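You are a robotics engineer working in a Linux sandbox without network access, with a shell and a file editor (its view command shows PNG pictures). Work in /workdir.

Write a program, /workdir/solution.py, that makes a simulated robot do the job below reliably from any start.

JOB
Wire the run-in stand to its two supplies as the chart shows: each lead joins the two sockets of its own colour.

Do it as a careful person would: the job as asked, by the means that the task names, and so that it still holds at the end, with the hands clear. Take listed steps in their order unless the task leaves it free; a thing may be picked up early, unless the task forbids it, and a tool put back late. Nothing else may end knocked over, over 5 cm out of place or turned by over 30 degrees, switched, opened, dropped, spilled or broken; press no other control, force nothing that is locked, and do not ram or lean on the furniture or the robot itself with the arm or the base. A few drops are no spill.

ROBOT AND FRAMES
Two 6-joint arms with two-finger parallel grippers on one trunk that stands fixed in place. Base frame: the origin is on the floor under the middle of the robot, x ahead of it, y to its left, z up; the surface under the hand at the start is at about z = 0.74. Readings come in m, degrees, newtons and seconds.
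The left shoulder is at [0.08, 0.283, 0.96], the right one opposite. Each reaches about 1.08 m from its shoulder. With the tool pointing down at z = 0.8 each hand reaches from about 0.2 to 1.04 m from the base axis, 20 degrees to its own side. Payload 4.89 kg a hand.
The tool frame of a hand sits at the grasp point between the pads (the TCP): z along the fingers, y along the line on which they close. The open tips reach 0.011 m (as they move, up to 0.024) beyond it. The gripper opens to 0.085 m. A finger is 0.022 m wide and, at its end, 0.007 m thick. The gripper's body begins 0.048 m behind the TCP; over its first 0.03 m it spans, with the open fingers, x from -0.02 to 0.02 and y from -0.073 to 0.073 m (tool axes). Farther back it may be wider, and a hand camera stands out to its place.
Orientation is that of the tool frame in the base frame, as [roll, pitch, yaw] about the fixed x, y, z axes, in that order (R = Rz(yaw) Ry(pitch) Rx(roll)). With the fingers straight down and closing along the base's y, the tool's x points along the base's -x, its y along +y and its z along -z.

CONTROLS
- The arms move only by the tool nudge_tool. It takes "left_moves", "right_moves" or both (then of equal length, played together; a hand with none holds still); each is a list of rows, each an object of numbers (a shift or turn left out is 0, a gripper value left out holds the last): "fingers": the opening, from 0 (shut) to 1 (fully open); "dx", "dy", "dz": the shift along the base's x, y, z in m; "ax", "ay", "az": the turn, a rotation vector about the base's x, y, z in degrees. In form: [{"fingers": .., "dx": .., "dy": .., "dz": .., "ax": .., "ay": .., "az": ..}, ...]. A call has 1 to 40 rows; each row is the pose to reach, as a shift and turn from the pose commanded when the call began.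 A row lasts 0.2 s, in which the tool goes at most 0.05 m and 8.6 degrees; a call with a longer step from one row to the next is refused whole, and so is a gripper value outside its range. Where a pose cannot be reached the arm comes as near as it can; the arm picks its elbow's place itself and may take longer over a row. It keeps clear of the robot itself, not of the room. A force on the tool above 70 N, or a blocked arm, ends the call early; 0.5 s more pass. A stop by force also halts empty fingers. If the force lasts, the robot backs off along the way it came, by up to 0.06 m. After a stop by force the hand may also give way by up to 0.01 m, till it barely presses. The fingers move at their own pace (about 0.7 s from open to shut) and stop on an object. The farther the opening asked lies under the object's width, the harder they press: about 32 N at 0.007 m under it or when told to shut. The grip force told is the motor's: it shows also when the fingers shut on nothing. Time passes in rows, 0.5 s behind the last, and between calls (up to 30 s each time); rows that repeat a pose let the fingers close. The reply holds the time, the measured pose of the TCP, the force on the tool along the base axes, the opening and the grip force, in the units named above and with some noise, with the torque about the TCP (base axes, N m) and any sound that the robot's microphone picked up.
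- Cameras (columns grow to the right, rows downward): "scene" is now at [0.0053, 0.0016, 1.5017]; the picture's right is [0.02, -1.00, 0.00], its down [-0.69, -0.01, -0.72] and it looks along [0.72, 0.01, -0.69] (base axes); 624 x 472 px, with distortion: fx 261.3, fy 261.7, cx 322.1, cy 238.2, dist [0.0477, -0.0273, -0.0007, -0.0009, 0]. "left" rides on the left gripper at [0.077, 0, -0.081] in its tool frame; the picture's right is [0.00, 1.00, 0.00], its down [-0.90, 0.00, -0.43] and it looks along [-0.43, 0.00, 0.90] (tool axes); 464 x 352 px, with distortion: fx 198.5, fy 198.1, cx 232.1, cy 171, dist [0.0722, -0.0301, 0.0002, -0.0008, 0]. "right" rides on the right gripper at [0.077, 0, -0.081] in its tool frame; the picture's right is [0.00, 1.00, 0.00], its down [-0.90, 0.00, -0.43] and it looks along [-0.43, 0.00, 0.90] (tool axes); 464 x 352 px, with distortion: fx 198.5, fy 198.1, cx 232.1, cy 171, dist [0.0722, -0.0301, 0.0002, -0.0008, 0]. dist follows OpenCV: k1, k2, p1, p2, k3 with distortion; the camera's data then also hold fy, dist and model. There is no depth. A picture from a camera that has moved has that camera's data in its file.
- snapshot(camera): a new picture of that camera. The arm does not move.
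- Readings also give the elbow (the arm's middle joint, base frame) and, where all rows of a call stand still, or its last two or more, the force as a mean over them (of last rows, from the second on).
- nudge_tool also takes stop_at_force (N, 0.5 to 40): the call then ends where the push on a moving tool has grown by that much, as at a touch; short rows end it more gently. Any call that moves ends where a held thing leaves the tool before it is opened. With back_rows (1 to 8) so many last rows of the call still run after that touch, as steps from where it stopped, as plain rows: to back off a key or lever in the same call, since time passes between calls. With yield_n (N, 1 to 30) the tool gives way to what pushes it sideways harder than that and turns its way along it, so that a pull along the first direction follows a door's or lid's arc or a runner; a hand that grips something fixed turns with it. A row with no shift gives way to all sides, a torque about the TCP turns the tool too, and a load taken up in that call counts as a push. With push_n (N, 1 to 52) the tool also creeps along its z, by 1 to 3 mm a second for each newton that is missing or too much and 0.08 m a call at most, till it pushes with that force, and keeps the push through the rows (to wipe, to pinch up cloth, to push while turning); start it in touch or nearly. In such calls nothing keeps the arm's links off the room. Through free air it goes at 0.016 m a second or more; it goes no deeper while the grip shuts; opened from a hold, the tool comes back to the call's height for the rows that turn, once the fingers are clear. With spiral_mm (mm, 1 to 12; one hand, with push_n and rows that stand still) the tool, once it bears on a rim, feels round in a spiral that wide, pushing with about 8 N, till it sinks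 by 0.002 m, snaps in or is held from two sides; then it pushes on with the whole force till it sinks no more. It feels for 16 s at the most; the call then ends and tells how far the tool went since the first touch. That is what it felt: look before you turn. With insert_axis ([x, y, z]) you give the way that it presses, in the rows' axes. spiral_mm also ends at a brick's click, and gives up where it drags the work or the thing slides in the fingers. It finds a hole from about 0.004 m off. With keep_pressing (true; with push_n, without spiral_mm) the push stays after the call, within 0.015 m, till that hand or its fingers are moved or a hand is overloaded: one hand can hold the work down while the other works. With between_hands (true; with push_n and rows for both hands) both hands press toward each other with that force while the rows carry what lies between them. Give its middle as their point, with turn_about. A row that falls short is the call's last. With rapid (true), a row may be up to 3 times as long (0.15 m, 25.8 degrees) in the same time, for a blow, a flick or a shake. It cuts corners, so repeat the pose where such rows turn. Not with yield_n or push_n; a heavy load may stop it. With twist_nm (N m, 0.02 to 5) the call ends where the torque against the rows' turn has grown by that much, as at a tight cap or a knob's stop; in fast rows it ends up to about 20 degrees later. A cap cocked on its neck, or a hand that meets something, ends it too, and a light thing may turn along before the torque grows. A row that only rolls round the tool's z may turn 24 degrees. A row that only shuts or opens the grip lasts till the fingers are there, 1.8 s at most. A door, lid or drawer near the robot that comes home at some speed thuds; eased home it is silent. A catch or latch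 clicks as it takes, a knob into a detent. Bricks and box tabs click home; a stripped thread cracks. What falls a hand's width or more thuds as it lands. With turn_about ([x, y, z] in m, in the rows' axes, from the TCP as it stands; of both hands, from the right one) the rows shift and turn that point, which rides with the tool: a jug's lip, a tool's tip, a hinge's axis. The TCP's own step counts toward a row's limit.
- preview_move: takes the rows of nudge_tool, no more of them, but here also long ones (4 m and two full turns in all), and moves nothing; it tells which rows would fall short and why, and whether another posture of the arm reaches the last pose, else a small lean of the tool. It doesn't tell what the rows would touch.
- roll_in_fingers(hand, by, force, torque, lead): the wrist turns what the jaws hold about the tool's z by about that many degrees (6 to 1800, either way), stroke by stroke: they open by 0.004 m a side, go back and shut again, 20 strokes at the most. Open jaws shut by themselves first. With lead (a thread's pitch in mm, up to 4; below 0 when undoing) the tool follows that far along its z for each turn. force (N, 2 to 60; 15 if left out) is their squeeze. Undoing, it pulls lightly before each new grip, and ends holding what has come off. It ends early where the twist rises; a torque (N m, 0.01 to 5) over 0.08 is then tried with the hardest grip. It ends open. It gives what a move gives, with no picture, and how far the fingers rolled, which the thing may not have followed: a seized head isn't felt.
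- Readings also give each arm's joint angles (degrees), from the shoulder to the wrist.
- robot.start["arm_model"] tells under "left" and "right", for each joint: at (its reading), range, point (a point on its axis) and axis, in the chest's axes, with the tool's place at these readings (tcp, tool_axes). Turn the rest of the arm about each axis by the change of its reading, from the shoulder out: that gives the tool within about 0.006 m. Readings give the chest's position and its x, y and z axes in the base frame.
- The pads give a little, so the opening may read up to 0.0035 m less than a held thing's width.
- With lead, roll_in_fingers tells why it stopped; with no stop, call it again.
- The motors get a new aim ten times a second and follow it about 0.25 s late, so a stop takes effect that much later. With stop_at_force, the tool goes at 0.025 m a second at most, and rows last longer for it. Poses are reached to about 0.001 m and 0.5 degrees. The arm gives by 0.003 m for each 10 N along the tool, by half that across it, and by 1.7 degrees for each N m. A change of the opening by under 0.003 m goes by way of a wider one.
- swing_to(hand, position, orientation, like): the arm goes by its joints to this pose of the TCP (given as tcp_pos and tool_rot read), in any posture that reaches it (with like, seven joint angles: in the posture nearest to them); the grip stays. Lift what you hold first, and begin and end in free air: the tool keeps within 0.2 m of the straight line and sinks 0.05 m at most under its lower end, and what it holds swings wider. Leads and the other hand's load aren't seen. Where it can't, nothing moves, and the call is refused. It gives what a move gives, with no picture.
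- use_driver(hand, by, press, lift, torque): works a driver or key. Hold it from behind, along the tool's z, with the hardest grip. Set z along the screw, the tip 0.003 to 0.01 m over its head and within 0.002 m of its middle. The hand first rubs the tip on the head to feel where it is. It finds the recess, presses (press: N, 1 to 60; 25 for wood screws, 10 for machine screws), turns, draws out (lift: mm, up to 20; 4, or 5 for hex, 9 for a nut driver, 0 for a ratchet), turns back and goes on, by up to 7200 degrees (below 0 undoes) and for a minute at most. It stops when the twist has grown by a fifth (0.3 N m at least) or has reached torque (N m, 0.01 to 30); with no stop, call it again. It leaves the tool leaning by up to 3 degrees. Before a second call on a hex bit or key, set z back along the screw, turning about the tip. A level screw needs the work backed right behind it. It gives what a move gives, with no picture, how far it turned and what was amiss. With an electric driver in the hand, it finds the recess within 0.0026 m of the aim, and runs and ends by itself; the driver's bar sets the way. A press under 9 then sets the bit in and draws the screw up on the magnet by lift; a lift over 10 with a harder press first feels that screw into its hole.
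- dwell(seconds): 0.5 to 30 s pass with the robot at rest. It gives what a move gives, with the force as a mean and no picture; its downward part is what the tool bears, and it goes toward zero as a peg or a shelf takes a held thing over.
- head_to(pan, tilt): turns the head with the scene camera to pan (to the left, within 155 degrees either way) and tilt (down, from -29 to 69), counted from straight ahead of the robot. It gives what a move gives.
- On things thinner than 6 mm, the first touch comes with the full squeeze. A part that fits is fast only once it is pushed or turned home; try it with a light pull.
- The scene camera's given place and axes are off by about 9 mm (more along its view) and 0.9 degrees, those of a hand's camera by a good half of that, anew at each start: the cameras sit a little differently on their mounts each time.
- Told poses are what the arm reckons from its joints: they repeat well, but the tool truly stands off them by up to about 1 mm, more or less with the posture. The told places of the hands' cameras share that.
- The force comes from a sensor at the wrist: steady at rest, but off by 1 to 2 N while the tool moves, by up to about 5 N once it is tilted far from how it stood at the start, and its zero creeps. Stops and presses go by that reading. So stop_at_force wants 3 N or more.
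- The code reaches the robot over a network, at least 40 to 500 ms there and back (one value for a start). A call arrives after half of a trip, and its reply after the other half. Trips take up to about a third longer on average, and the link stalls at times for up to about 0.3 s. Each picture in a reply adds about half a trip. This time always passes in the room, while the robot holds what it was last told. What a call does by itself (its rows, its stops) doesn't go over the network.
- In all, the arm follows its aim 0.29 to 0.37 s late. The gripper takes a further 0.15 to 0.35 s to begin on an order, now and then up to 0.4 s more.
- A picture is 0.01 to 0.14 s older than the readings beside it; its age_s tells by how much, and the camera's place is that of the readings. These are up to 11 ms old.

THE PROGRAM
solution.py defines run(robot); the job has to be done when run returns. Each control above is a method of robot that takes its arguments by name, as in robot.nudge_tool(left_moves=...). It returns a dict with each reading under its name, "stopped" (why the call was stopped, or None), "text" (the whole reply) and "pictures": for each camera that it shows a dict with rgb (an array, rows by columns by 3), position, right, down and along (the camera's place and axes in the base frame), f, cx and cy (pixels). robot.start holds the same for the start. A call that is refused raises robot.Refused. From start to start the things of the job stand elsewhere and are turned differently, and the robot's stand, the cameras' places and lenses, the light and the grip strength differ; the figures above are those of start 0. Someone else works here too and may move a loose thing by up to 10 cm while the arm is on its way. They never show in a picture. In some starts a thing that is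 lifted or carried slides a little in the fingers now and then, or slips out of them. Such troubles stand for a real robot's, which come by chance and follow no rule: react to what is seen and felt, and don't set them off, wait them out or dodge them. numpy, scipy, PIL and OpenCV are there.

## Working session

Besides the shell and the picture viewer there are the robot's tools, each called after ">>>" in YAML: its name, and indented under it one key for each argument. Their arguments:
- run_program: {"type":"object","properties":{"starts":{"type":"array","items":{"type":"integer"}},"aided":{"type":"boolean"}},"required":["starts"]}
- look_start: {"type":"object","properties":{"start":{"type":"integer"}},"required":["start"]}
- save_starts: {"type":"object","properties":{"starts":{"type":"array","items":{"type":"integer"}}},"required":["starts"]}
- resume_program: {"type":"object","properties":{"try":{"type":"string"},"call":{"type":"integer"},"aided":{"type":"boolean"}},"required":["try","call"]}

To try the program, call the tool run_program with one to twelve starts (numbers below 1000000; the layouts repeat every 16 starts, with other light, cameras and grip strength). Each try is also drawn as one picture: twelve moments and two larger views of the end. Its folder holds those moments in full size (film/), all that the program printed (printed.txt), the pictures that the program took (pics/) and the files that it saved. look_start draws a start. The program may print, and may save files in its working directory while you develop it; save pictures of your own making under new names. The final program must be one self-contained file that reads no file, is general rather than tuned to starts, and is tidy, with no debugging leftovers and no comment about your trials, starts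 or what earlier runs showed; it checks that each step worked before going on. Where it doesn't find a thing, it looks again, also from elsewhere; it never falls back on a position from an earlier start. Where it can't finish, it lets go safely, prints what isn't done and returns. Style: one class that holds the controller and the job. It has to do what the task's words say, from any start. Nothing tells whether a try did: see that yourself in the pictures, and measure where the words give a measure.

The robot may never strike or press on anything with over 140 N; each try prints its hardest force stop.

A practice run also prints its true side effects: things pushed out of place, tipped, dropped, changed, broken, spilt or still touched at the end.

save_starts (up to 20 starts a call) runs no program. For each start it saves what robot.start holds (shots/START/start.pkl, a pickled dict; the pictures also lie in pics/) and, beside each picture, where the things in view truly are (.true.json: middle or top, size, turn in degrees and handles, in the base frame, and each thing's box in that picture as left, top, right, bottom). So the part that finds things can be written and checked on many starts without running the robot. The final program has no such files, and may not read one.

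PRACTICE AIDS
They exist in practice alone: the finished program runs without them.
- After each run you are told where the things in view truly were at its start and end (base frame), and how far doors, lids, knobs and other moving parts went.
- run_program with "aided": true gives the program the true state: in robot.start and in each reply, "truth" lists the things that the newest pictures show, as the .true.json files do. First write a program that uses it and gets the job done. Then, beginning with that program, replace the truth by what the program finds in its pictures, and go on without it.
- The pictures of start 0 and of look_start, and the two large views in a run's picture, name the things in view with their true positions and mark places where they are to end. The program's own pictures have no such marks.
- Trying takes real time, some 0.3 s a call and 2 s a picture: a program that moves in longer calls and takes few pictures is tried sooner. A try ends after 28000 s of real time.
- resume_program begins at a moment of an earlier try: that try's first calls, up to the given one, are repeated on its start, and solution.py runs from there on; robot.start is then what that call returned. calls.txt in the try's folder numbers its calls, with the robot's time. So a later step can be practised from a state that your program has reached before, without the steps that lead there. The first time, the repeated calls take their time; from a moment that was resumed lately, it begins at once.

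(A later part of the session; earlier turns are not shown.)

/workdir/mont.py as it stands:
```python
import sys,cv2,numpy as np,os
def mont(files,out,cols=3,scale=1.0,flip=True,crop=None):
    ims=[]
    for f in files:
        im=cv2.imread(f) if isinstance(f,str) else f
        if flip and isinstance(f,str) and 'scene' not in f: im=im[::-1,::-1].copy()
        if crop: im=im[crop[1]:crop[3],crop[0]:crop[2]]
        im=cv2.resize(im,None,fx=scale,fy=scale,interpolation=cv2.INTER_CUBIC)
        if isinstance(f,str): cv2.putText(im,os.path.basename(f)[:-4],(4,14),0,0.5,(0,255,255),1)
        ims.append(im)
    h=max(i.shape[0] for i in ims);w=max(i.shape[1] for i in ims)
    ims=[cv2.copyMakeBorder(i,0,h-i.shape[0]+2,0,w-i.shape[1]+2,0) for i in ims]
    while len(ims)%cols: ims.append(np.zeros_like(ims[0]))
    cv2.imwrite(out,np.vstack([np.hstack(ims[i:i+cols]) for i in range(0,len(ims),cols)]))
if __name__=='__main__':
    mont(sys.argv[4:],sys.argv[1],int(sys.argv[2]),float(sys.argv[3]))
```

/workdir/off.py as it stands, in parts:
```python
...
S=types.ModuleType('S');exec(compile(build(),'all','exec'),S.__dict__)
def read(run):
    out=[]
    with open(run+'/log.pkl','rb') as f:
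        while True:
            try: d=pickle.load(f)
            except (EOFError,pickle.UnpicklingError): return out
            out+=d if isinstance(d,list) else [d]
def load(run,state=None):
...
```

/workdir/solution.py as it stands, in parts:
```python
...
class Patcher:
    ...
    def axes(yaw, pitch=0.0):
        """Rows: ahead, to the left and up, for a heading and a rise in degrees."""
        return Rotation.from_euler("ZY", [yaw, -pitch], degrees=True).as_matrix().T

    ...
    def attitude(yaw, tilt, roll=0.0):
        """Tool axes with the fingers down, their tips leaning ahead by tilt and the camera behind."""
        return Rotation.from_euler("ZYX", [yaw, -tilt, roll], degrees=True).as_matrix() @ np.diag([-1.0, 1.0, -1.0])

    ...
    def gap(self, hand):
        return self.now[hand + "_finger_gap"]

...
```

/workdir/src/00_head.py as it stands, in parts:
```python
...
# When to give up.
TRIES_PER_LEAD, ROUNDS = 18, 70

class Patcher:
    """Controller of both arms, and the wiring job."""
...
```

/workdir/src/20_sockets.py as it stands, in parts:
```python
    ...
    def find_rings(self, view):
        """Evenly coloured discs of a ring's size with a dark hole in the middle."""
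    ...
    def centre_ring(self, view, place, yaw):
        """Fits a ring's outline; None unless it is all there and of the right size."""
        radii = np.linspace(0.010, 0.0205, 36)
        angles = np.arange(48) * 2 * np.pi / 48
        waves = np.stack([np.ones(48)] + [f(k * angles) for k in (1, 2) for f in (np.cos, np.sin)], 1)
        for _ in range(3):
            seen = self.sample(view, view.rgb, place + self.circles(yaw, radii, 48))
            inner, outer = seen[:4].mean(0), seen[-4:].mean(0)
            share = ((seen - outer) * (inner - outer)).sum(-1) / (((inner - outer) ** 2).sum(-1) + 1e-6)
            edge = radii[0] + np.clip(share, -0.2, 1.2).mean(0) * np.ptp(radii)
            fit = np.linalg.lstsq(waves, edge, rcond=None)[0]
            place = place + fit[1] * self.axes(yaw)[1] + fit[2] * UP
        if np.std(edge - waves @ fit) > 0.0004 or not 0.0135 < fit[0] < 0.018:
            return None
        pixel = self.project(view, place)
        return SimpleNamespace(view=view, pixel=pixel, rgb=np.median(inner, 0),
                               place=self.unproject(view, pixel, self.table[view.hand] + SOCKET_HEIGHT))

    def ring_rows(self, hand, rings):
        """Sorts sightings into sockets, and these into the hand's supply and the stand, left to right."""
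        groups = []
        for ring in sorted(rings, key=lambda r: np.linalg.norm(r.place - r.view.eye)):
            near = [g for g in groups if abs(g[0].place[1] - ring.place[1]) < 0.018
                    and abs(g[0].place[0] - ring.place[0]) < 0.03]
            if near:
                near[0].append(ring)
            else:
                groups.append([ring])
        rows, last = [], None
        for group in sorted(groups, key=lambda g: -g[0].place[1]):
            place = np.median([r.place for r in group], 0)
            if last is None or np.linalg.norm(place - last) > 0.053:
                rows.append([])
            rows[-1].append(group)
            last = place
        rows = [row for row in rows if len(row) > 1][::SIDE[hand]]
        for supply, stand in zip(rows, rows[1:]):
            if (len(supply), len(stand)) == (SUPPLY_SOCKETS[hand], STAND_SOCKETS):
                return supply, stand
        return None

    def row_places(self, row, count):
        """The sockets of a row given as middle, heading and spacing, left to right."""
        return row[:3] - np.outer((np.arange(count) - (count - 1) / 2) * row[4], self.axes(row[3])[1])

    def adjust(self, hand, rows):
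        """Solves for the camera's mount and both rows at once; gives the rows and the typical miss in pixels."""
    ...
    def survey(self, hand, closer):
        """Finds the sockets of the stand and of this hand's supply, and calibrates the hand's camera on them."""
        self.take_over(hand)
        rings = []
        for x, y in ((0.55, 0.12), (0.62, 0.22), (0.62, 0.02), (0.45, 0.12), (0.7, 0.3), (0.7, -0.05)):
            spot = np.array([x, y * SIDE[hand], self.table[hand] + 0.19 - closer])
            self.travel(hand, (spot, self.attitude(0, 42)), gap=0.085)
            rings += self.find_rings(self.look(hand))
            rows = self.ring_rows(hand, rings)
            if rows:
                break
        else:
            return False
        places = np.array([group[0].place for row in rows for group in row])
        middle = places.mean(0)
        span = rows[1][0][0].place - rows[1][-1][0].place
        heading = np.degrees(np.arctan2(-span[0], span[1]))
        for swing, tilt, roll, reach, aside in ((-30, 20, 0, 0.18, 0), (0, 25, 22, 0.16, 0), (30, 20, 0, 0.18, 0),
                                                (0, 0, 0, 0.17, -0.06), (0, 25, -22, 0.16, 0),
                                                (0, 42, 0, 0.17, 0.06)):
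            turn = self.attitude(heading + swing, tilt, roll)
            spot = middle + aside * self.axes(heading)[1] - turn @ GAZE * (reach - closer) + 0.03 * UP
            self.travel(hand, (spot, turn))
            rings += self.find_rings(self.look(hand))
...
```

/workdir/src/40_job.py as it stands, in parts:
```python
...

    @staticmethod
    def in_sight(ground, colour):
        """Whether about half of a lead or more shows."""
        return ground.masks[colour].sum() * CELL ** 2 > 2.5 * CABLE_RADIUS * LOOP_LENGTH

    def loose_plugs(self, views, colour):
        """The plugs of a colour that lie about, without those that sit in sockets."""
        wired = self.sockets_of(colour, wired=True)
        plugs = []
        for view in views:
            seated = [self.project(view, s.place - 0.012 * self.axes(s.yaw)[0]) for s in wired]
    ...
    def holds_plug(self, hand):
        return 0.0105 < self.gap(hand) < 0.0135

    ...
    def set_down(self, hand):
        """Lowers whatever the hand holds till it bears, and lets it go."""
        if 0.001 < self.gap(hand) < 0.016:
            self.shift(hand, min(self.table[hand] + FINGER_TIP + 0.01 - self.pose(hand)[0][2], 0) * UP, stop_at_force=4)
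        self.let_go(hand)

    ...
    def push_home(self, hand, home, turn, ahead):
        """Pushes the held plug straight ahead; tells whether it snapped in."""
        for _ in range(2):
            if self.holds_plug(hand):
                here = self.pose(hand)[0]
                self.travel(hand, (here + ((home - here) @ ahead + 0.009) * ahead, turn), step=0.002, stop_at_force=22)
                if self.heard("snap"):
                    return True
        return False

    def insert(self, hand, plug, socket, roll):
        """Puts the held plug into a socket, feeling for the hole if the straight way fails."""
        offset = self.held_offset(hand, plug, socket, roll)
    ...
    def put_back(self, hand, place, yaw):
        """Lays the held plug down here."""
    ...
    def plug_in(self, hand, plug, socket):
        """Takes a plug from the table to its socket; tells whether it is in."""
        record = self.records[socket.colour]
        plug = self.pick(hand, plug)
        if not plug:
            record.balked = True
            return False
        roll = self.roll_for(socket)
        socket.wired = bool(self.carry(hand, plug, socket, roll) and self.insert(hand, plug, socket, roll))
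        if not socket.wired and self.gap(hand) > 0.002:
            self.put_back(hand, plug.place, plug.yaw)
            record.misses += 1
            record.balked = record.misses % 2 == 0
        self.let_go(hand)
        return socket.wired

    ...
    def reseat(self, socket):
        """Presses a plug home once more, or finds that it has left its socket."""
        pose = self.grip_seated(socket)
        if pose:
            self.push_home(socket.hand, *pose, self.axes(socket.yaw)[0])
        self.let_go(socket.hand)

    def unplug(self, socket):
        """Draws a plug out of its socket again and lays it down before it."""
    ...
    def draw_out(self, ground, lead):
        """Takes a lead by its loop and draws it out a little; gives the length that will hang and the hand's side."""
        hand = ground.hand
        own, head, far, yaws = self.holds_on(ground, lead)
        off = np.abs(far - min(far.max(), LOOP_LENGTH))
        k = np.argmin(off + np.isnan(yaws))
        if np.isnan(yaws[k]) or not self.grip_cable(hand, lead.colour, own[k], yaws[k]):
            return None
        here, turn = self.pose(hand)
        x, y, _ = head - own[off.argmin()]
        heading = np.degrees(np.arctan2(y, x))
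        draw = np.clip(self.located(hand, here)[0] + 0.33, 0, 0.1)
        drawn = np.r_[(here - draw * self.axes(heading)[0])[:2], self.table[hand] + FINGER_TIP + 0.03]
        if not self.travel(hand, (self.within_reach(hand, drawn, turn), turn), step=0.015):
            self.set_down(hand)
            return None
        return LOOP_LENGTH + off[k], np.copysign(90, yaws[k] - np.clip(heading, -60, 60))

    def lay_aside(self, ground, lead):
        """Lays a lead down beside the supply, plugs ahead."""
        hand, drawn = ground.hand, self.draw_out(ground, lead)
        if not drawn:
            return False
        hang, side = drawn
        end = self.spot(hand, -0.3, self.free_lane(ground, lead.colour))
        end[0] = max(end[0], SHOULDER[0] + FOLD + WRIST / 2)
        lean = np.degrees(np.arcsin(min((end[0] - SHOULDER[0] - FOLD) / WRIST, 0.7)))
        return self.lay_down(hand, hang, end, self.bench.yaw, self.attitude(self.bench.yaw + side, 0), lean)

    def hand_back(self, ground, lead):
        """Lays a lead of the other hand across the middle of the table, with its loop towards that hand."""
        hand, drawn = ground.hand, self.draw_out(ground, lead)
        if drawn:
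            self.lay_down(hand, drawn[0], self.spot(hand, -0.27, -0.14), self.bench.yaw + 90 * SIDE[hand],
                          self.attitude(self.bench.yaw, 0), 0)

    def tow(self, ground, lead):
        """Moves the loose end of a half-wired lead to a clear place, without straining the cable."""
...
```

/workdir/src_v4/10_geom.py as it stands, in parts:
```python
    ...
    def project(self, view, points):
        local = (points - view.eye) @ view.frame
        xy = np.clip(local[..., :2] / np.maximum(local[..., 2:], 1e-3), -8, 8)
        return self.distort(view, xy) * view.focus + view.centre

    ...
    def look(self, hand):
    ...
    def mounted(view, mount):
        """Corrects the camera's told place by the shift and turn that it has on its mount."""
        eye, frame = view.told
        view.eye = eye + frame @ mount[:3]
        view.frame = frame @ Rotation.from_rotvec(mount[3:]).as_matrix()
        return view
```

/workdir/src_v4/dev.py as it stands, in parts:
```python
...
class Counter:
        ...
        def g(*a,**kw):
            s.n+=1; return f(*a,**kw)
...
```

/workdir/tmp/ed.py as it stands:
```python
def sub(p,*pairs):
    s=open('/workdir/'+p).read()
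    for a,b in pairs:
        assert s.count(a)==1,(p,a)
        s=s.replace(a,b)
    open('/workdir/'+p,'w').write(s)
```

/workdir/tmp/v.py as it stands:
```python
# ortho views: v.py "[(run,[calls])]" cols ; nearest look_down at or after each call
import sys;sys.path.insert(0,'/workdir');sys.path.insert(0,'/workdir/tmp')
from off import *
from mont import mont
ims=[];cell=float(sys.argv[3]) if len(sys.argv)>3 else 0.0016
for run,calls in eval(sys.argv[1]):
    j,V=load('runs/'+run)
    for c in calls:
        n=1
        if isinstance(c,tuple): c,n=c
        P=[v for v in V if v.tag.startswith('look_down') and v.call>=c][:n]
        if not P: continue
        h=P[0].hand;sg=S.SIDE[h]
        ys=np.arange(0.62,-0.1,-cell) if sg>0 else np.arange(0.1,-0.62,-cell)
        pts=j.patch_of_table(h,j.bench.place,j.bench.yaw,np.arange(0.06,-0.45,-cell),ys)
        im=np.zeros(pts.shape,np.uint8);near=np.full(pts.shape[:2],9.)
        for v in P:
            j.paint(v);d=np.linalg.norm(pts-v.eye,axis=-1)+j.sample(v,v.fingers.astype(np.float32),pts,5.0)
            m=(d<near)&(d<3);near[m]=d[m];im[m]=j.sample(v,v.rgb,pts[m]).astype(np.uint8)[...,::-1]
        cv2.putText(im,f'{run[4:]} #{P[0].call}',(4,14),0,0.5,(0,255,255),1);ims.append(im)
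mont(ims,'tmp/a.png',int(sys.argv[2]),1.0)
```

View /workdir/tmp/a.png

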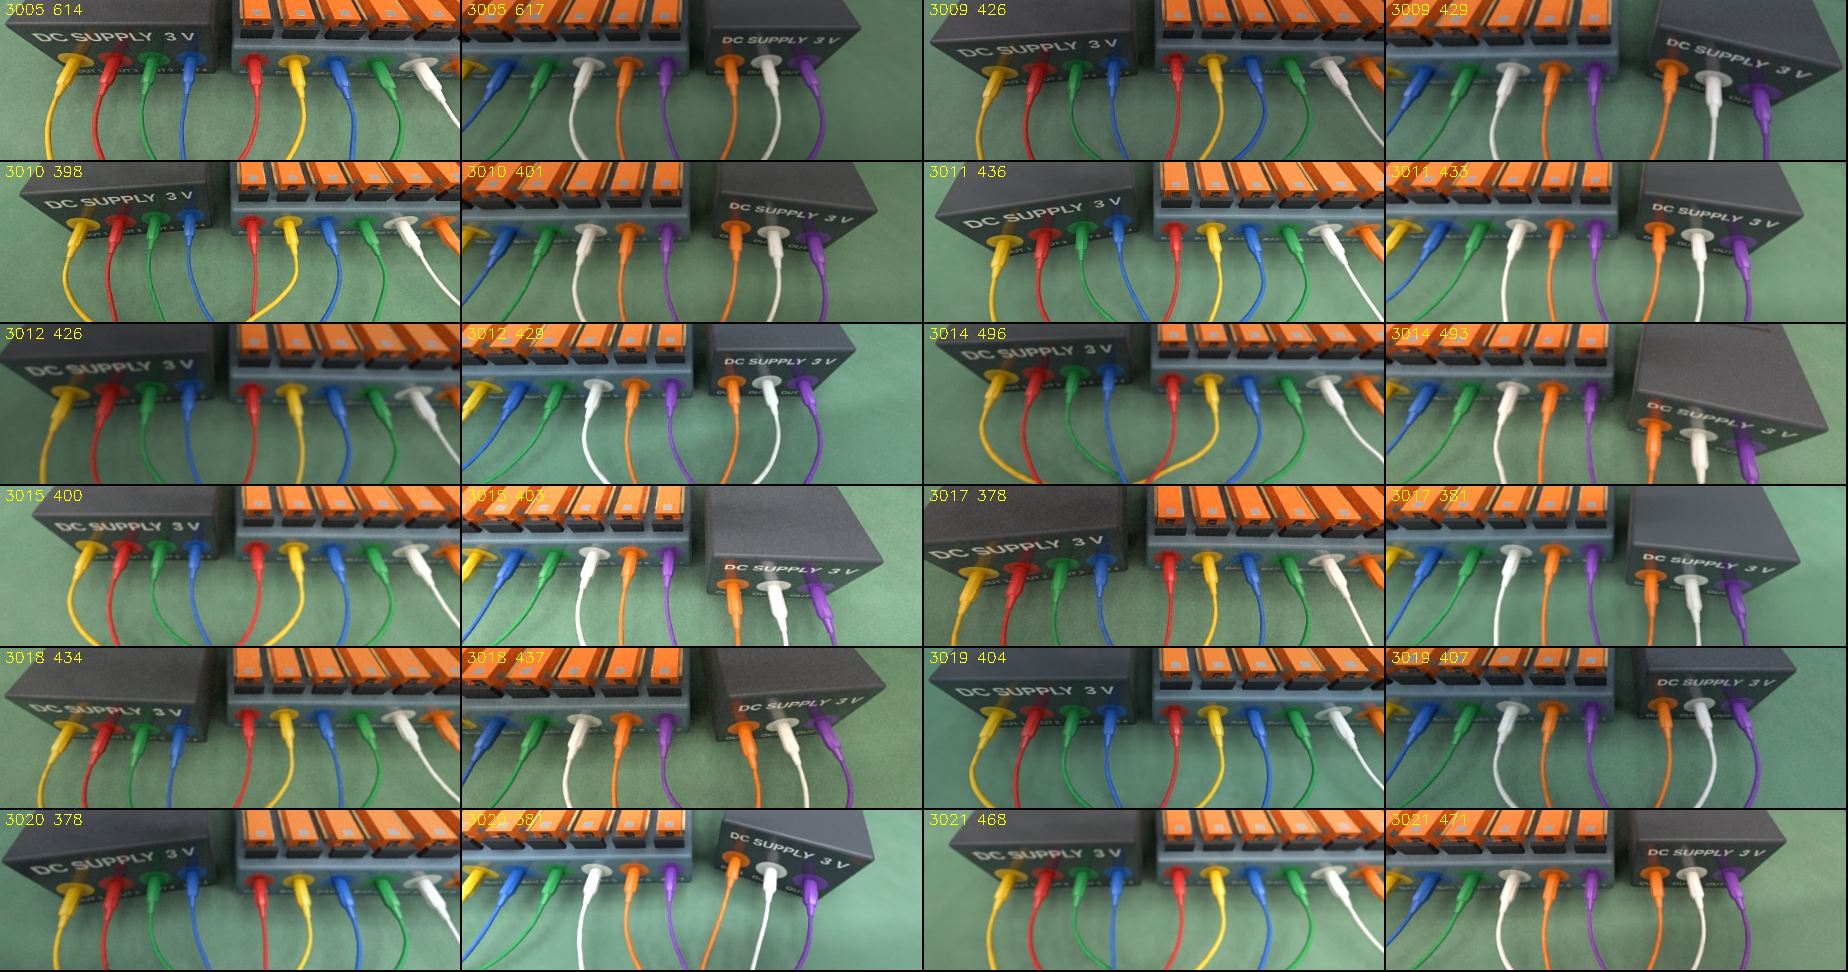

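```bash
cd /workdir && grep -E '^adjust|^survey' runs/016_start3020/trace.txt | cut -c1-300; grep -E '#[0-9]+ survey' runs/016_start3020/trace.txt | grep -v ' pic ' | awk '{print $1,$3,$5,$6,$7}' | tr '\n' ';'; echo; awk '/#386 /,/#400 /' runs/016_start3018/trace.txt | grep -v -E ' pic |look_down|^hindrance' | sed -E 's/ +/ /g; s/stopped in row.*/STOP/' | cut -c1-150; grep -n -B8 -A1 'heard: snap' runs/016_start3018/trace.txt | grep -E 'held_offset|find_hole|push_home' | sed -E 's/ +/ /g; s/stopped in row.*//' | cut -c1-150 | tail -12
```

```text
survey [left 0] -> False
survey [left 0.02] -> False
adjust left [[ 0.005   0.0036  0.0053 -0.0122  0.0099  0.0089] [[0.8564 0.2595 0.7821 7.4045 0.0401] [0.8556 0.0001 0.7821 0.0614 0.0421]] 0.06041] [[6, 5, 5, 6], [7, 7, 7, 7, 6, 7, 5]]
survey [left -0.02] -> True
adjust right [[ 0.001  -0.0026 -0.0063  0.0022 -0.0016  0.0024] [[  0.8535  -0.2388   0.7819 -19.9187   0.0399] [  0.8559   0.0006   0.7818  -0.006    0.0421]] 0.06995] [[7, 6, 5], [7, 7, 7, 7, 7, 7, 7]]
survey [right 0] -> True
#2 l [0.55, 0.1204, 0.9306];#4 l [0.7203, 0.1461, 0.9371];#6 l [0.7154, 0.0272, 0.9044];#8 l [0.7246, 0.0181, 0.9381];#10 l [0.7604, 0.0228, 0.9641];#12 l [0.713, 0.1356, 0.9045];#14 l [0.6749, 0.1406, 0.8762];#16 l [0.55, 0.1203, 0.9101];#18 l [0.7305, 0.1393, 0.9245];#20 l [0.7285, 0.0346, 0.8919];#22 l [0.7348, 0.0253, 0.9244];#24 l [0.7682, 0.0232, 0.9462];#26 l [0.7261, 0.1296, 0.8929];#28 l [0.6902, 0.1402, 0.8692];#30 l [0.5503, 0.1204, 0.9497];#32 l [0.7094, 0.1529, 0.9517];#34 l [0.7025, 0.0209, 0.9159];#36 l [0.7135, 0.0107, 0.9515];#38 l [0.7541, 0.023, 0.9828];#40 l [0.7003, 0.1423, 0.9155];#42 l [0.658, 0.1405, 0.8841];#45 r [0.5499, -0.1199, 0.9299];#47 r [0.7537, -0.0084, 0.938];#49 r [0.7463, -0.1259, 0.9045];#51 r [0.7543, -0.1361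, 0.9371];#53 r [0.7913, -0.132, 0.9652];#55 r [0.7463, -0.0175, 0.9043];#57 r [0.7082, -0.013, 0.8764];
box_move [] -> [[ 0.0007 0. -0.7 ] 0.8473]
box_move [] -> [[0.0003 0.0006 0. ] 0.5574]
 #387 over r 897.1 [0.4996, -0.4501, 1.0997] [179.9, 0.2, -179.8] F [ 0.5 -0.3 0.1] gap 0.0207
 #388 over l 901.2 [0.8011, 0.1989, 0.9308] [-179.8, 15.0, -179.8] F [-0.3 0.6 -0.1] gap 0.0207
box_move [] -> [[0.0007 0.0001 0. ] 0.7286]
box_move [] -> [[-0.0003 0.0019 0. ] 0.7347]
roll_for [] -> 0
 #390 over l 906.8 [0.7642, 0.3717, 0.8375] [179.8, 9.9, 176.7] F [-0.2 -0.1 -0.2] gap 0.0207
 #391 grip_seated l 909.8 [0.7718, 0.3709, 0.8036] [179.8, 9.9, 176.7] F [0.3 0.4 0.3] gap 0.0207
 #392 grip_plug l 911.9 [0.7717, 0.371, 0.8036] [-179.9, 10.0, 176.8] F [-0.3 -0.2 0.5] gap 0.012
grip_seated [] -> [[0.7711 0.3711 0.8031] [[-0.9833 0.0544 0.1734] [ 0.0536 0.9985 -0.0094] [-0.1736 0. -0.9848]]]
 #393 push_home l 914.0 [0.7722, 0.371, 0.8038] [-179.9, 9.2, 176.8] F [-0.7 0.7 0.2] gap 0.012 STOP
 #394 push_home l 915.9 [0.7731, 0.3712, 0.8035] [-180.0, 8.7, 176.8] F [-1.6 0. 0.1] gap 0.012 STOP
 #395 let_go l 918.0 [0.773, 0.3712, 0.8035] [-180.0, 8.7, 176.8] F [-0.8 0.1 0.6] gap 0.0207
 #396 let_go l 920.1 [0.7672, 0.3709, 0.838] [-180.0, 8.7, 176.8] F [ 0.3 0.5 -0.6] gap 0.0207
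reseat [] -> None
 #397 over l 923.3 [0.7306, 0.1499, 0.9481] [179.9, -8.0, 179.9] F [0.2 0.2 0.6] gap 0.0207
 #399 over l 926.8 [0.5413, 0.1489, 0.9489] [180.0, -8.0, 179.9] F [1.2 0.1 0.6] gap 0.0207
618- #379 pic 126 held_offset
619-held_offset [right 0] -> [0.0045 0.0004 0.0004]
622-find_hole [] -> 4.337e-18
623: #382 push_home r 883.5 [0.7852, 0.0076, 0.8029] [-179.9, 8.9, 179.9] F [-1.7 -0.7 0.3] gap 0.012 heard: snap 
672- #413 pic 136 held_offset
673-held_offset [left 0] -> [ 0.0003 0.0005 -0.0004]
676-find_hole [] -> 0.00125
677: #416 push_home l 963.1 [0.7681, 0.2506, 0.8032] [179.8, 9.3, 176.9] F [ 1.3 -0.9 -1.3] gap 0.012 heard: snap 
696- #427 pic 140 held_offset
697-held_offset [left 0] -> [ 0.0009 0.0006 -0.0003]
700-find_hole [] -> 4.337e-18
701: #430 push_home l 993.9 [0.7841, 0.0913, 0.8033] [179.8, 9.4, 179.9] F [-2.7 0.7 0.2] gap 0.012 heard: snap 
```

```bash
cd /workdir && cat > tmp/t6.py <<'EOF'
import sys,os;sys.path.insert(0,'/workdir')
from off import *
L=[]
with open('runs/016_start3020/log.pkl','rb') as f:
    for _ in range(14): L.append(pickle.load(f))
j=S.Patcher(NS(start={}))
for part in (L[:7],L[7:]):
    rings=[]
    for i,d in enumerate(part):
        v=NS(**d);v.rgb=v.rgb.astype(np.float32);j.mounted(v,np.zeros(6));r=j.find_rings(v);rings+=r
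        print(i,' '.join(f'({q.place[0]*1e3:.0f},{q.place[1]*1e3:.0f})' for q in sorted(r,key=lambda q:-q.place[1])),bool(j.ring_rows('left',rings)))
EOF
python3 tmp/t6.py
```

```text
0 (820,300) (826,262) (832,225) (838,188) (832,117) (833,76) (834,36) (835,-6) (836,-47) (837,-89) (838,-130) (852,-207) (840,-246) (828,-285) True
1 (834,315) (840,276) (845,236) (850,197) (842,124) (842,82) (842,41) (843,-1) (843,-43) (843,-86) True
2 (830,295) (836,258) (841,221) (847,184) (841,114) (842,74) (843,33) (844,-8) (846,-91) False
3 (857,184) (850,113) (851,72) (851,30) (852,-11) (853,-53) (854,-96) (855,-139) False
4 (854,191) (847,118) (847,76) (848,34) (848,-8) (849,-51) (850,-93) (850,-136) (862,-214) (849,-253) False
5 (837,310) (843,271) (848,232) (846,120) (846,77) (846,35) (847,-8) (848,-51) (848,-95) (849,-138) (861,-217) (848,-257) (835,-298) False
6 (826,301) (831,264) (837,226) (843,189) (837,119) (838,78) (839,37) (840,-4) (842,-46) (843,-89) (845,-132) False
0 (818,299) (824,262) (829,225) (836,187) (829,118) (831,77) (832,37) (833,-4) (835,-46) (836,-87) (837,-130) (851,-206) (839,-244) (828,-284) True
1 (835,314) (840,275) (845,236) (851,197) (843,124) (843,82) (843,40) (843,-2) (844,-44) True
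2 (830,295) (836,258) (848,184) (841,114) (842,74) (843,33) (847,-91) False
3 (857,184) (850,113) (851,72) (851,31) (852,-11) (853,-53) (854,-96) (855,-138) False
4 (838,309) (855,191) (847,118) (848,76) (848,34) (849,-8) (849,-51) (850,-93) (850,-136) (863,-214) (849,-253) False
5 (843,271) (848,232) (846,120) (847,77) (847,35) (848,-8) (848,-52) (849,-95) (850,-139) (862,-219) (848,-259) False
6 (826,300) (831,264) (837,227) (843,189) (837,119) (838,79) (839,38) (840,-4) (842,-46) (844,-89) (845,-132) False
```

```bash
cd /workdir/tmp && python3 - <<'EOF'
from ed import sub
sub('src/20_sockets.py',
('''        pixel = self.project(view, place)
        return SimpleNamespace(view=view, pixel=pixel, rgb=np.median(inner, 0),
''','''        pixel, rgb = self.project(view, place), np.median(inner, 0)
        return SimpleNamespace(view=view, pixel=pixel, rgb=rgb, tint=rgb / rgb.sum(),
'''),
('''    def row_places(self, row, count):''','''    @staticmethod
    def add_sightings(groups, rings):
        """Adds each ring to the sightings of the socket that is like it in place and tint."""
        for ring in rings:
            unlike = [np.linalg.norm(ring.place - first.place) / 0.04 + np.linalg.norm(ring.tint - first.tint) / 0.12
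                      for first, *_ in groups]
            if min(unlike) < 1.5:
                groups[np.argmin(unlike)].append(ring)

    def row_places(self, row, count):'''),
('''        places = np.array([group[0].place for row in rows for group in row])
        middle = places.mean(0)
''','''        groups = rows[0] + rows[1]
        middle = np.mean([group[0].place for group in groups], 0)
'''),
('''            rings += self.find_rings(self.look(hand))
        rows = self.ring_rows(hand, rings)
        if not rows:
            return False
''','''            self.add_sightings(groups, self.find_rings(self.look(hand)))
        if np.median([len(group) for group in groups]) < 4:
            return False
'''))
EOF
cd .. && cat > tmp/t7.py <<'EOF'
import sys,os,re;sys.path.insert(0,'/workdir')
from off import *
B=[];N=[];rej=[]
for run in sorted(r for r in os.listdir('runs') if r[:3] in sys.argv[1:]):
    L=[]
    with open(f'runs/{run}/log.pkl','rb') as f:
        while True:
            d=pickle.load(f)
            if not d['tag'].startswith('survey'): break
            L.append(d)
    st=pickle.load(open(f'runs/{run}/state.pkl','rb'));out=[]
    for hand in S.SIDE:
        j=S.Patcher(NS(start={}));rings=[];P=[d for d in L if d['cam']==hand]
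        def see(d):
            v=NS(**d);v.rgb=v.rgb.astype(np.float32);j.mounted(v,np.zeros(6));return j.find_rings(v)
        for i,d in enumerate(P):
            rings+=see(d);rows=j.ring_rows(hand,rings)
            if rows: break
        groups=rows[0]+rows[1]
        for d in P[i+1:i+7]:
            R=see(d)
            for r in R:
                u=np.sort([np.linalg.norm(r.place-g[0].place)/0.04+np.linalg.norm(r.tint-g[0].tint)/0.12 for g in groups])
                if u[0]<1.5: B.append(u[0]);N.append(u[1]-u[0])
                else: rej.append(u[0])
            j.add_sightings(groups,R)
        m,f,miss=j.adjust(hand,rows)
        out.append(f"{i}:{np.median([len(g) for g in groups]):.0f}/{miss:.2f}/{np.abs(m[:3]-st['mount'][hand][:3]).max()*1e3:.1f}")
    print(run[9:],*out,end=' | ')
print('\nbest',np.percentile(B,[50,99,100]),'margin',np.percentile(N,[0,1,50]),'rejected',len(rej),np.sort(rej)[:6])
EOF
time python3 tmp/t7.py 012 013 014 016
```

```text
18 0:7/0.08/0.0 0:6/0.06/0.0 | 19 1:8/0.06/0.0 0:6/0.09/0.0 | 21 0:7/0.07/0.0 0:7/0.07/0.0 | 23 0:7/0.06/0.0 0:7/0.05/0.0 | 26 0:7/0.06/0.0 0:7/0.07/0.0 | 29 0:7/0.07/0.0 0:7/0.08/0.0 | 30 0:7/0.05/0.0 0:6/0.07/0.0 | 41 1:8/0.06/0.0 0:7/0.05/0.0 | 1000 0:7/0.05/0.0 0:7/0.05/0.0 | 1003 0:7/0.07/0.0 0:6/0.05/0.0 | 1004 0:6/0.08/0.0 0:7/0.06/0.0 | 1007 0:6/0.06/0.0 0:6/0.06/0.0 | 1008 1:8/0.09/0.0 1:7/0.07/0.0 | 1009 2:9/0.06/0.0 0:7/0.07/0.0 | 1011 0:6/0.06/0.0 0:7/0.08/0.0 | 1012 0:7/0.06/0.0 0:6/0.07/0.0 | 1014 2:9/0.07/0.0 0:6/0.08/0.0 | 18 0:7/0.06/0.0 0:6/0.08/0.0 | 23 0:6/0.08/0.0 0:6/0.06/0.0 | 30 0:7/0.05/0.0 0:6/0.08/0.0 | 2002 0:7/0.08/0.0 0:6/0.05/0.0 | 2003 0:7/0.05/0.0 0:6/0.08/0.0 | 2005 2:9/0.04/0.0 0:7/0.06/0.0 | 2006 0:6/0.04/0.0 0:6/0.06/0.0 | 2007 0:7/0.13/0.0 0:6/0.07/0.0 | 2008 0:7/0.06/0.0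 0:6/0.05/0.0 | 2009 1:8/0.06/0.0 0:6/0.05/0.0 | 2010 0:6/0.07/0.0 0:6/0.11/0.0 | 2012 0:6/0.07/0.0 0:7/0.06/0.0 | 2013 0:7/0.05/0.0 0:7/0.06/0.0 | 2014 0:6/0.07/0.0 0:7/0.06/0.0 | 2015 0:6/0.08/0.0 0:6/0.05/0.0 | 3005 0:7/0.10/0.0 0:7/0.06/0.0 | 3009 2:9/0.08/0.0 0:7/0.07/0.0 | 3010 0:6/0.08/0.0 0:6/0.08/0.0 | 3011 0:6/0.07/0.0 0:6/0.06/0.0 | 3012 2:9/0.07/0.0 0:6/0.06/0.0 | 3014 1:8/0.08/0.0 0:6/0.16/0.0 | 3015 0:7/0.05/0.0 0:6/0.05/0.0 | 3017 2:8/0.07/0.0 0:6/0.06/0.0 | 3018 0:6/0.11/0.0 0:7/0.07/0.0 | 3019 0:7/0.06/0.0 0:6/0.07/0.0 | 3020 0:6/0.05/0.5 0:7/0.07/0.0 | 3021 0:6/0.06/0.0 0:6/0.05/0.0 | 
best [0.2614 0.954  1.3928] margin [1.2675 1.9181 3.0595] rejected 558 [2.3656 2.5965 2.6957 2.7262 2.7516 2.7619]
real	1m7.274s
user	1m6.136s
sys	0m0.544s
```

```bash
cd /workdir && python3 ev.py 016_start3005 | sed -E 's/\(by a wired cable\)/(w)/g; s/\(under a cable\)/(u)/g; s/\(beside a plug\)/(b)/g' | cut -c1-170 | tail -16; python3 tmp/v.py "[('016_start3005',[(452,4),(522,4),(545,4),(568,4)])]" 4 0.0016
```

```text
  pur2/2* pick:pur2.903 off[1.0,0.4,-0.1] plug_in:True#349
  pick:pur-5.495 roll-10 off[0.6,1.0,0.4] plug_in:True#364
  (w) (w) blu2/0<yel yel2/2<blu free_lane:0.4287#384 lay_aside:True#390
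  (w) (w) blu2/0<gre yel2/2* pick:yel23.3 off[-0.3,1.8,0.5] hole:0.00125 plug_in:True#414
  pick:yel-3.132 off[-0.2,2.0,-0.1] plug_in:True#429
  (w) (w) blu2/0 free_lane:0.4287#446 lay_aside:True#453
  (points away) blu2/1* PICKFAIL#465 plug_in:False#465
  (points away) blu2/1 GRIP_CABLEFAIL lay_aside:False#477
  blu2/2* PICKFAIL#495 plug_in:False#495
  (points away) blu2/1 GRIP_CABLEFAIL lay_aside:False#507
  (points away) blu2/1* PICKFAIL#519 plug_in:False#519
  (points away) blu2/1 free_lane:0.4301#536 lay_aside:True#543
  (w) blu1/0 free_lane:0.4301#566 lay_aside:True#572
  blu2/2* pick:blu-21.97 roll-15 off[1.2,2.2,-0.8] hole:-0.002 plug_in:True#597
  pick:blu42.36 off[0.1,1.6,-0.5] plug_in:True#612
 
```

View /workdir/tmp/a.png

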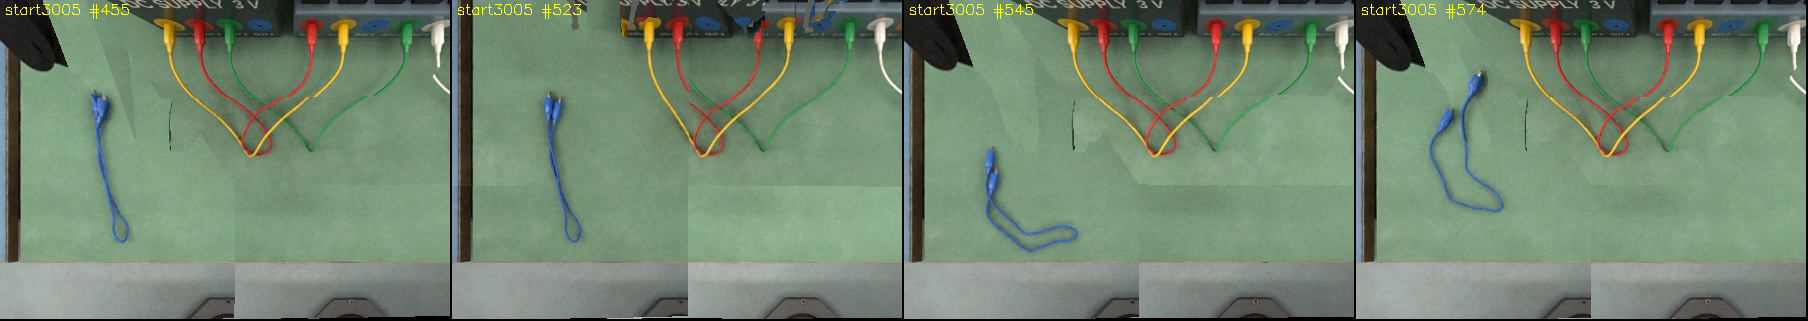

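```bash
cd /workdir/tmp && python3 - <<'EOF'
from ed import sub
sub('src/20_sockets.py',("if min(unlike) < 1.5:","if min(unlike) < 1.8:"))
sub('src/00_head.py',("TRIES_PER_LEAD, ROUNDS = 18, 70","TRIES_PER_LEAD, ROUNDS = 24, 80"))
sub('src/40_job.py',('''"""Takes a lead by its loop and draws it out a little; gives the length that will hang and the hand's side."""''',
'''"""Takes a lead by its loop and draws it out; gives the length that will hang and a heading across it."""'''),
("        hang, side = drawn\n","        hang, across = drawn\n"),("self.attitude(self.bench.yaw + side, 0), lean)","self.attitude(self.bench.yaw + across, 0), lean)"))
EOF
cd .. && cat > final.sh <<'EOF'
#!/bin/bash
# builds the finished program
cd /workdir
python3 - <<'PY'
import glob
parts=[open(f).read().strip('\n') for f in sorted(glob.glob('src/[0-9]*.py'))]
open('solution.py','w').write('\n\n'.join(parts)+'\n\n\ndef run(robot):\n    Patcher(robot).run()\n')
PY
EOF
chmod +x final.sh && ./final.sh && wc -l solution.py && awk 'length>120' solution.py; grep -n -E 'print|open\(|pickle|import |^class |^def ' solution.py; grep -n '#' solution.py | cut -c1-140; python3 - <<'EOF'
import ast,re
src=open('/workdir/solution.py').read();t=ast.parse(src)
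for f in ast.walk(t):
    if isinstance(f,ast.FunctionDef):
        st={n.id for n in ast.walk(f) if isinstance(n,ast.Name) and isinstance(n.ctx,ast.Store)}|{a.arg for a in f.args.args}
        ld={n.id for n in ast.walk(f) if isinstance(n,ast.Name) and isinstance(n.ctx,ast.Load)}
        if st-ld-{'_'}: print('unused in',f.name,st-ld-{'_'})
        if len(re.findall(r'\b'+f.name+r'\b',src))<2 and f.name!='__init__': print('never called',f.name)
for n in ast.walk(t):
    if isinstance(n,ast.Call) and getattr(n.func,'id','')=='SimpleNamespace':
        for k in n.keywords:
            if not re.search(r'\.'+k.arg+r'\b',src): print('field unused',k.arg)
EOF
python3 mock.py 016_start3020 260 2>&1 | tail -2; sed -n 1,4p runs/016_start3005/calls.txt | cut -c1-200; grep -c . runs/016_start3005/calls.txt; grep -E 'left the tool|snap' runs/015_start2043/calls.txt | head -2 | cut -c1-250; ls runs/016_start3005 runs/016_start3005/pics | tail -4
```

```text
1276 solution.py
2:from types import SimpleNamespace
4:import cv2
5:import numpy as np
6:from scipy import ndimage
7:from scipy.optimize import least_squares, linear_sum_assignment
8:from scipy.sparse.csgraph import dijkstra, minimum_spanning_tree
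9:from scipy.spatial.distance import cdist
10:from scipy.spatial.transform import Rotation
57:class Patcher:
1254:                print("A step was broken off:", trouble)
1272:        print("Not wired: " + ", ".join(undone) if undone else "All leads are wired.")
1275:def run(robot):
15:# Colours of the leads and rings, as multiples of the mat's red, green and blue.
23:# The equipment (m).
33:# A plug as (distance ahead of the body's front, radius) along its axis.
39:# The gripper (m): how far its shut tips reach, its camera's place and direction, and its opening round a plug.
44:# The arm (m): its shoulder, the wrist's distance behind the fingers, and how near and how far apart the two may get.
48:# The hold on a plug: the tool's lean in degrees, and its place ahead, left and up from the body's front.
53:# When to give up.
73:    # ---------------------------------------------------------------- geometry
119:    # ---------------------------------------------------------------- controller
198:    # ---------------------------------------------------------------- sockets
411:    # ---------------------------------------------------------------- seeing the leads
605:    # ---------------------------------------------------------------- judging what lies on what
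730:    # ---------------------------------------------------------------- looking about
821:    # ---------------------------------------------------------------- handling a plug
1015:    # ---------------------------------------------------------------- handling a cable
1159:    # ---------------------------------------------------------------- the job
unused in ring_rows {'self'}
mock ended
1 3.1 s nudge_tool
2 5.8 s nudge_tool
3 6.1 s snapshot
4 8.8 s nudge_tool
618
3 5.4 s snapshot
5 8.3 s snapshot
674_left.json
674_left.png
678_right.json
678_right.png
```

```bash
cd /workdir && sed -n '/def draw_out/,/def tow/p;/def choosy/,/def first_move/p;/def rate/,$p' solution.py
```

```text
    def draw_out(self, ground, lead):
        """Takes a lead by its loop and draws it out; gives the length that will hang and a heading across it."""
        hand = ground.hand
        own, head, far, yaws = self.holds_on(ground, lead)
        off = np.abs(far - min(far.max(), LOOP_LENGTH))
        k = np.argmin(off + np.isnan(yaws))
        if np.isnan(yaws[k]) or not self.grip_cable(hand, lead.colour, own[k], yaws[k]):
            return None
        here, turn = self.pose(hand)
        x, y, _ = head - own[off.argmin()]
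        heading = np.degrees(np.arctan2(y, x))
        draw = np.clip(self.located(hand, here)[0] + 0.33, 0, 0.1)
        drawn = np.r_[(here - draw * self.axes(heading)[0])[:2], self.table[hand] + FINGER_TIP + 0.03]
        if not self.travel(hand, (self.within_reach(hand, drawn, turn), turn), step=0.015):
            self.set_down(hand)
            return None
        return LOOP_LENGTH + off[k], np.copysign(90, yaws[k] - np.clip(heading, -60, 60))

    def lay_aside(self, ground, lead):
        """Lays a lead down beside the supply, plugs ahead."""
        hand, drawn = ground.hand, self.draw_out(ground, lead)
        if not drawn:
            return False
        hang, across = drawn
        end = self.spot(hand, -0.3, self.free_lane(ground, lead.colour))
        end[0] = max(end[0], SHOULDER[0] + FOLD + WRIST / 2)
        lean = np.degrees(np.arcsin(min((end[0] - SHOULDER[0] - FOLD) / WRIST, 0.7)))
        return self.lay_down(hand, hang, end, self.bench.yaw, self.attitude(self.bench.yaw + across, 0), lean)

    def hand_back(self, ground, lead):
        """Lays a lead of the other hand across the middle of the table, with its loop towards that hand."""
        hand, drawn = ground.hand, self.draw_out(ground, lead)
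        if drawn:
            self.lay_down(hand, drawn[0], self.spot(hand, -0.27, -0.14), self.bench.yaw + 90 * SIDE[hand],
                          self.attitude(self.bench.yaw, 0), 0)

    def tow(self, ground, lead):
    def choosy(self, colour):
        """Whether it is still worth laying a lead anew rather than wiring it from an awkward place."""
        record = self.records[colour]
        return not self.sockets_of(colour, wired=True) and record.laid < 2 and record.tries < 5

    def first_move(self, free, plugs, sockets):
    def rate(self, ground, colour):
        """How a lead lies, the first move if it can be wired as it lies, and how good a next choice it is."""
        record, sockets = self.records[colour], self.sockets_of(colour, wired=False)
        plugs = self.loose_plugs(ground.views, colour)
        free = [plug for plug in plugs if not self.hindrance(plug.view, plug)]
        choosy = self.choosy(colour)
        above = self.lying_on(ground, colour) if choosy else set()
        move = self.first_move(free, plugs, sockets) if free and not (above or record.balked or record.astray) else None
        if move and choosy and not record.laid and (len(free) < 2 or move[0] > 0.33):
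            move = None
        loose = {name for name in above if len(self.sockets_of(name, wired=False)) == 2}
        outward = max((self.located(ground.hand, plug.place)[1] for plug in plugs), default=0)
        cost = 100 * len(sockets) + 3 * len(loose) + (not move) - 0.1 * outward
        return SimpleNamespace(colour=colour, plugs=plugs, loose=loose, move=move, cost=cost)

    def advance(self, ground, lead):
        """Wires a lead if it lies well; else brings it to lie well."""
        hand, record = ground.hand, self.records[lead.colour]
        seated = self.sockets_of(lead.colour, wired=True)
        in_sight = self.in_sight(ground, lead.colour)
        record.tries += 1
        record.balked = False
        if lead.move:
            _, plug, socket = lead.move
            if self.plug_in(hand, plug, socket):
                for other in lead.plugs:
                    if other is not plug:
                        self.plug_in(hand, other, self.sockets_of(lead.colour, wired=False)[0])
                        record.balked = False
        elif seated:
            if in_sight and record.tows < 2 and self.tow(ground, lead):
                record.tows += 1
            else:
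                self.unplug(seated[0])
                record.tows, record.balked = 0, True
        elif record.astray:
            record.astray = False
            if in_sight:
                self.hand_back(ground, lead)
        elif in_sight and self.located(hand, ground.points[ground.masks[lead.colour]])[1].min() > -0.22:
            record.laid += self.lay_aside(ground, lead)
        else:
            record.astray = True

    def work(self, hand, may_wait):
        """One round: checks what is wired, then advances the uppermost lead. Tells "done", "waiting" or "worked"."""
        self.take_over(hand)
        self.inspect(hand)
        colours = {s.colour for s in self.sockets if not s.wired and self.records[s.colour].tries < TRIES_PER_LEAD
                   and (s.hand == hand) != self.records[s.colour].astray}
        if not colours:
            return "done"
        ground = self.scan(hand, colours)
        lead = min((self.rate(ground, colour) for colour in sorted(colours)), key=lambda lead: lead.cost)
        if may_wait and lead.loose - colours:
            return "waiting"
        self.advance(ground, lead)
        return "worked"

    def wire_all(self, hands):
        """Works round by round, till each hand has looked and found nothing left to do."""
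        outcome, unchecked = "worked", set(hands)
        for _ in range(ROUNDS):
            if outcome != "worked":
                hands = hands[::-1]
            try:
                outcome = self.work(hands[-1], may_wait=outcome == "worked")
            except (self.robot.Refused, ValueError) as trouble:
                print("A step was broken off:", trouble)
                self.set_down(hands[-1])
                outcome = "worked"
            if outcome == "worked":
                unchecked = set(hands)
            elif outcome == "done":
                unchecked = (unchecked - {hands[-1]}) | (self.shaken & set(hands))
                if not unchecked:
                    return

    def run(self):
        """Finds the sockets, wires the leads, puts the hands aside and reports."""
        hands = [hand for hand in SIDE if any(self.survey(hand, closer) for closer in (0, 0.02, -0.02))]
        if hands:
            self.bench = SimpleNamespace(place=self.boxes["stand"].place, yaw=self.boxes["stand"].yaw)
            self.wire_all(hands)
        self.take_over(None)
        undone = [colour for colour in COLOURS if len(self.sockets_of(colour, wired=True)) < 2]
        print("Not wired: " + ", ".join(undone) if undone else "All leads are wired.")


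def run(robot):
    Patcher(robot).run()
```

```bash
cd /workdir && grep -l thud runs/01[3-6]*/trace.txt; cd tmp && python3 - <<'EOF'
from ed import sub
sub('src/20_sockets.py',("    def ring_rows(self, hand, rings):","    @staticmethod\n    def ring_rows(hand, rings):"))
sub('src/40_job.py',
('''        elif seated:
            if in_sight and record.tows < 2 and self.tow(ground, lead):
                record.tows += 1
            else:
                self.unplug(seated[0])
                record.tows, record.balked = 0, True
        elif record.astray:
            record.astray = False
            if in_sight:
                self.hand_back(ground, lead)
''','''        elif record.astray:
            record.astray = False
            if in_sight and not seated:
                self.hand_back(ground, lead)
        elif seated:
            if in_sight and record.tows < 2 and self.tow(ground, lead):
                record.tows += 1
            else:
                self.unplug(seated[0])
                record.tows, record.balked = 0, True
'''),
('''        if not socket.wired and self.gap(hand) > 0.002:
            self.put_back(hand, plug.place, plug.yaw)
''','''        if not socket.wired:
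            print(f"A {socket.colour} plug", "missed its socket." if self.holds_plug(hand) else "slipped in the fingers.")
        if not socket.wired and self.gap(hand) > 0.002:
            self.put_back(hand, plug.place, plug.yaw)
'''.replace('''print(f"A {socket.colour} plug", "missed its socket." if self.holds_plug(hand) else "slipped in the fingers.")''',
'''print(f"The {socket.colour} plug", "missed its socket." if self.holds_plug(hand) else "slipped.")''')),
('''            return True
        self.set_down(hand)
        return False
''','''            return True
        print("A cable slipped or was stopped on its way.")
        self.set_down(hand)
        return False
'''),
('''            self.push_home(socket.hand, *pose, self.axes(socket.yaw)[0])
''','''            self.push_home(socket.hand, *pose, self.axes(socket.yaw)[0])
        elif not socket.wired:
            print(f"The {socket.colour} plug is not in its socket.")
'''))
EOF
cd .. && ./final.sh && awk 'length>120' solution.py; python3 mock.py 016_start3020 300 2>&1 | sort | uniq -c | tail -8; cp solution.py tmp/final_a.py
```

```text
      1 mock ended
```

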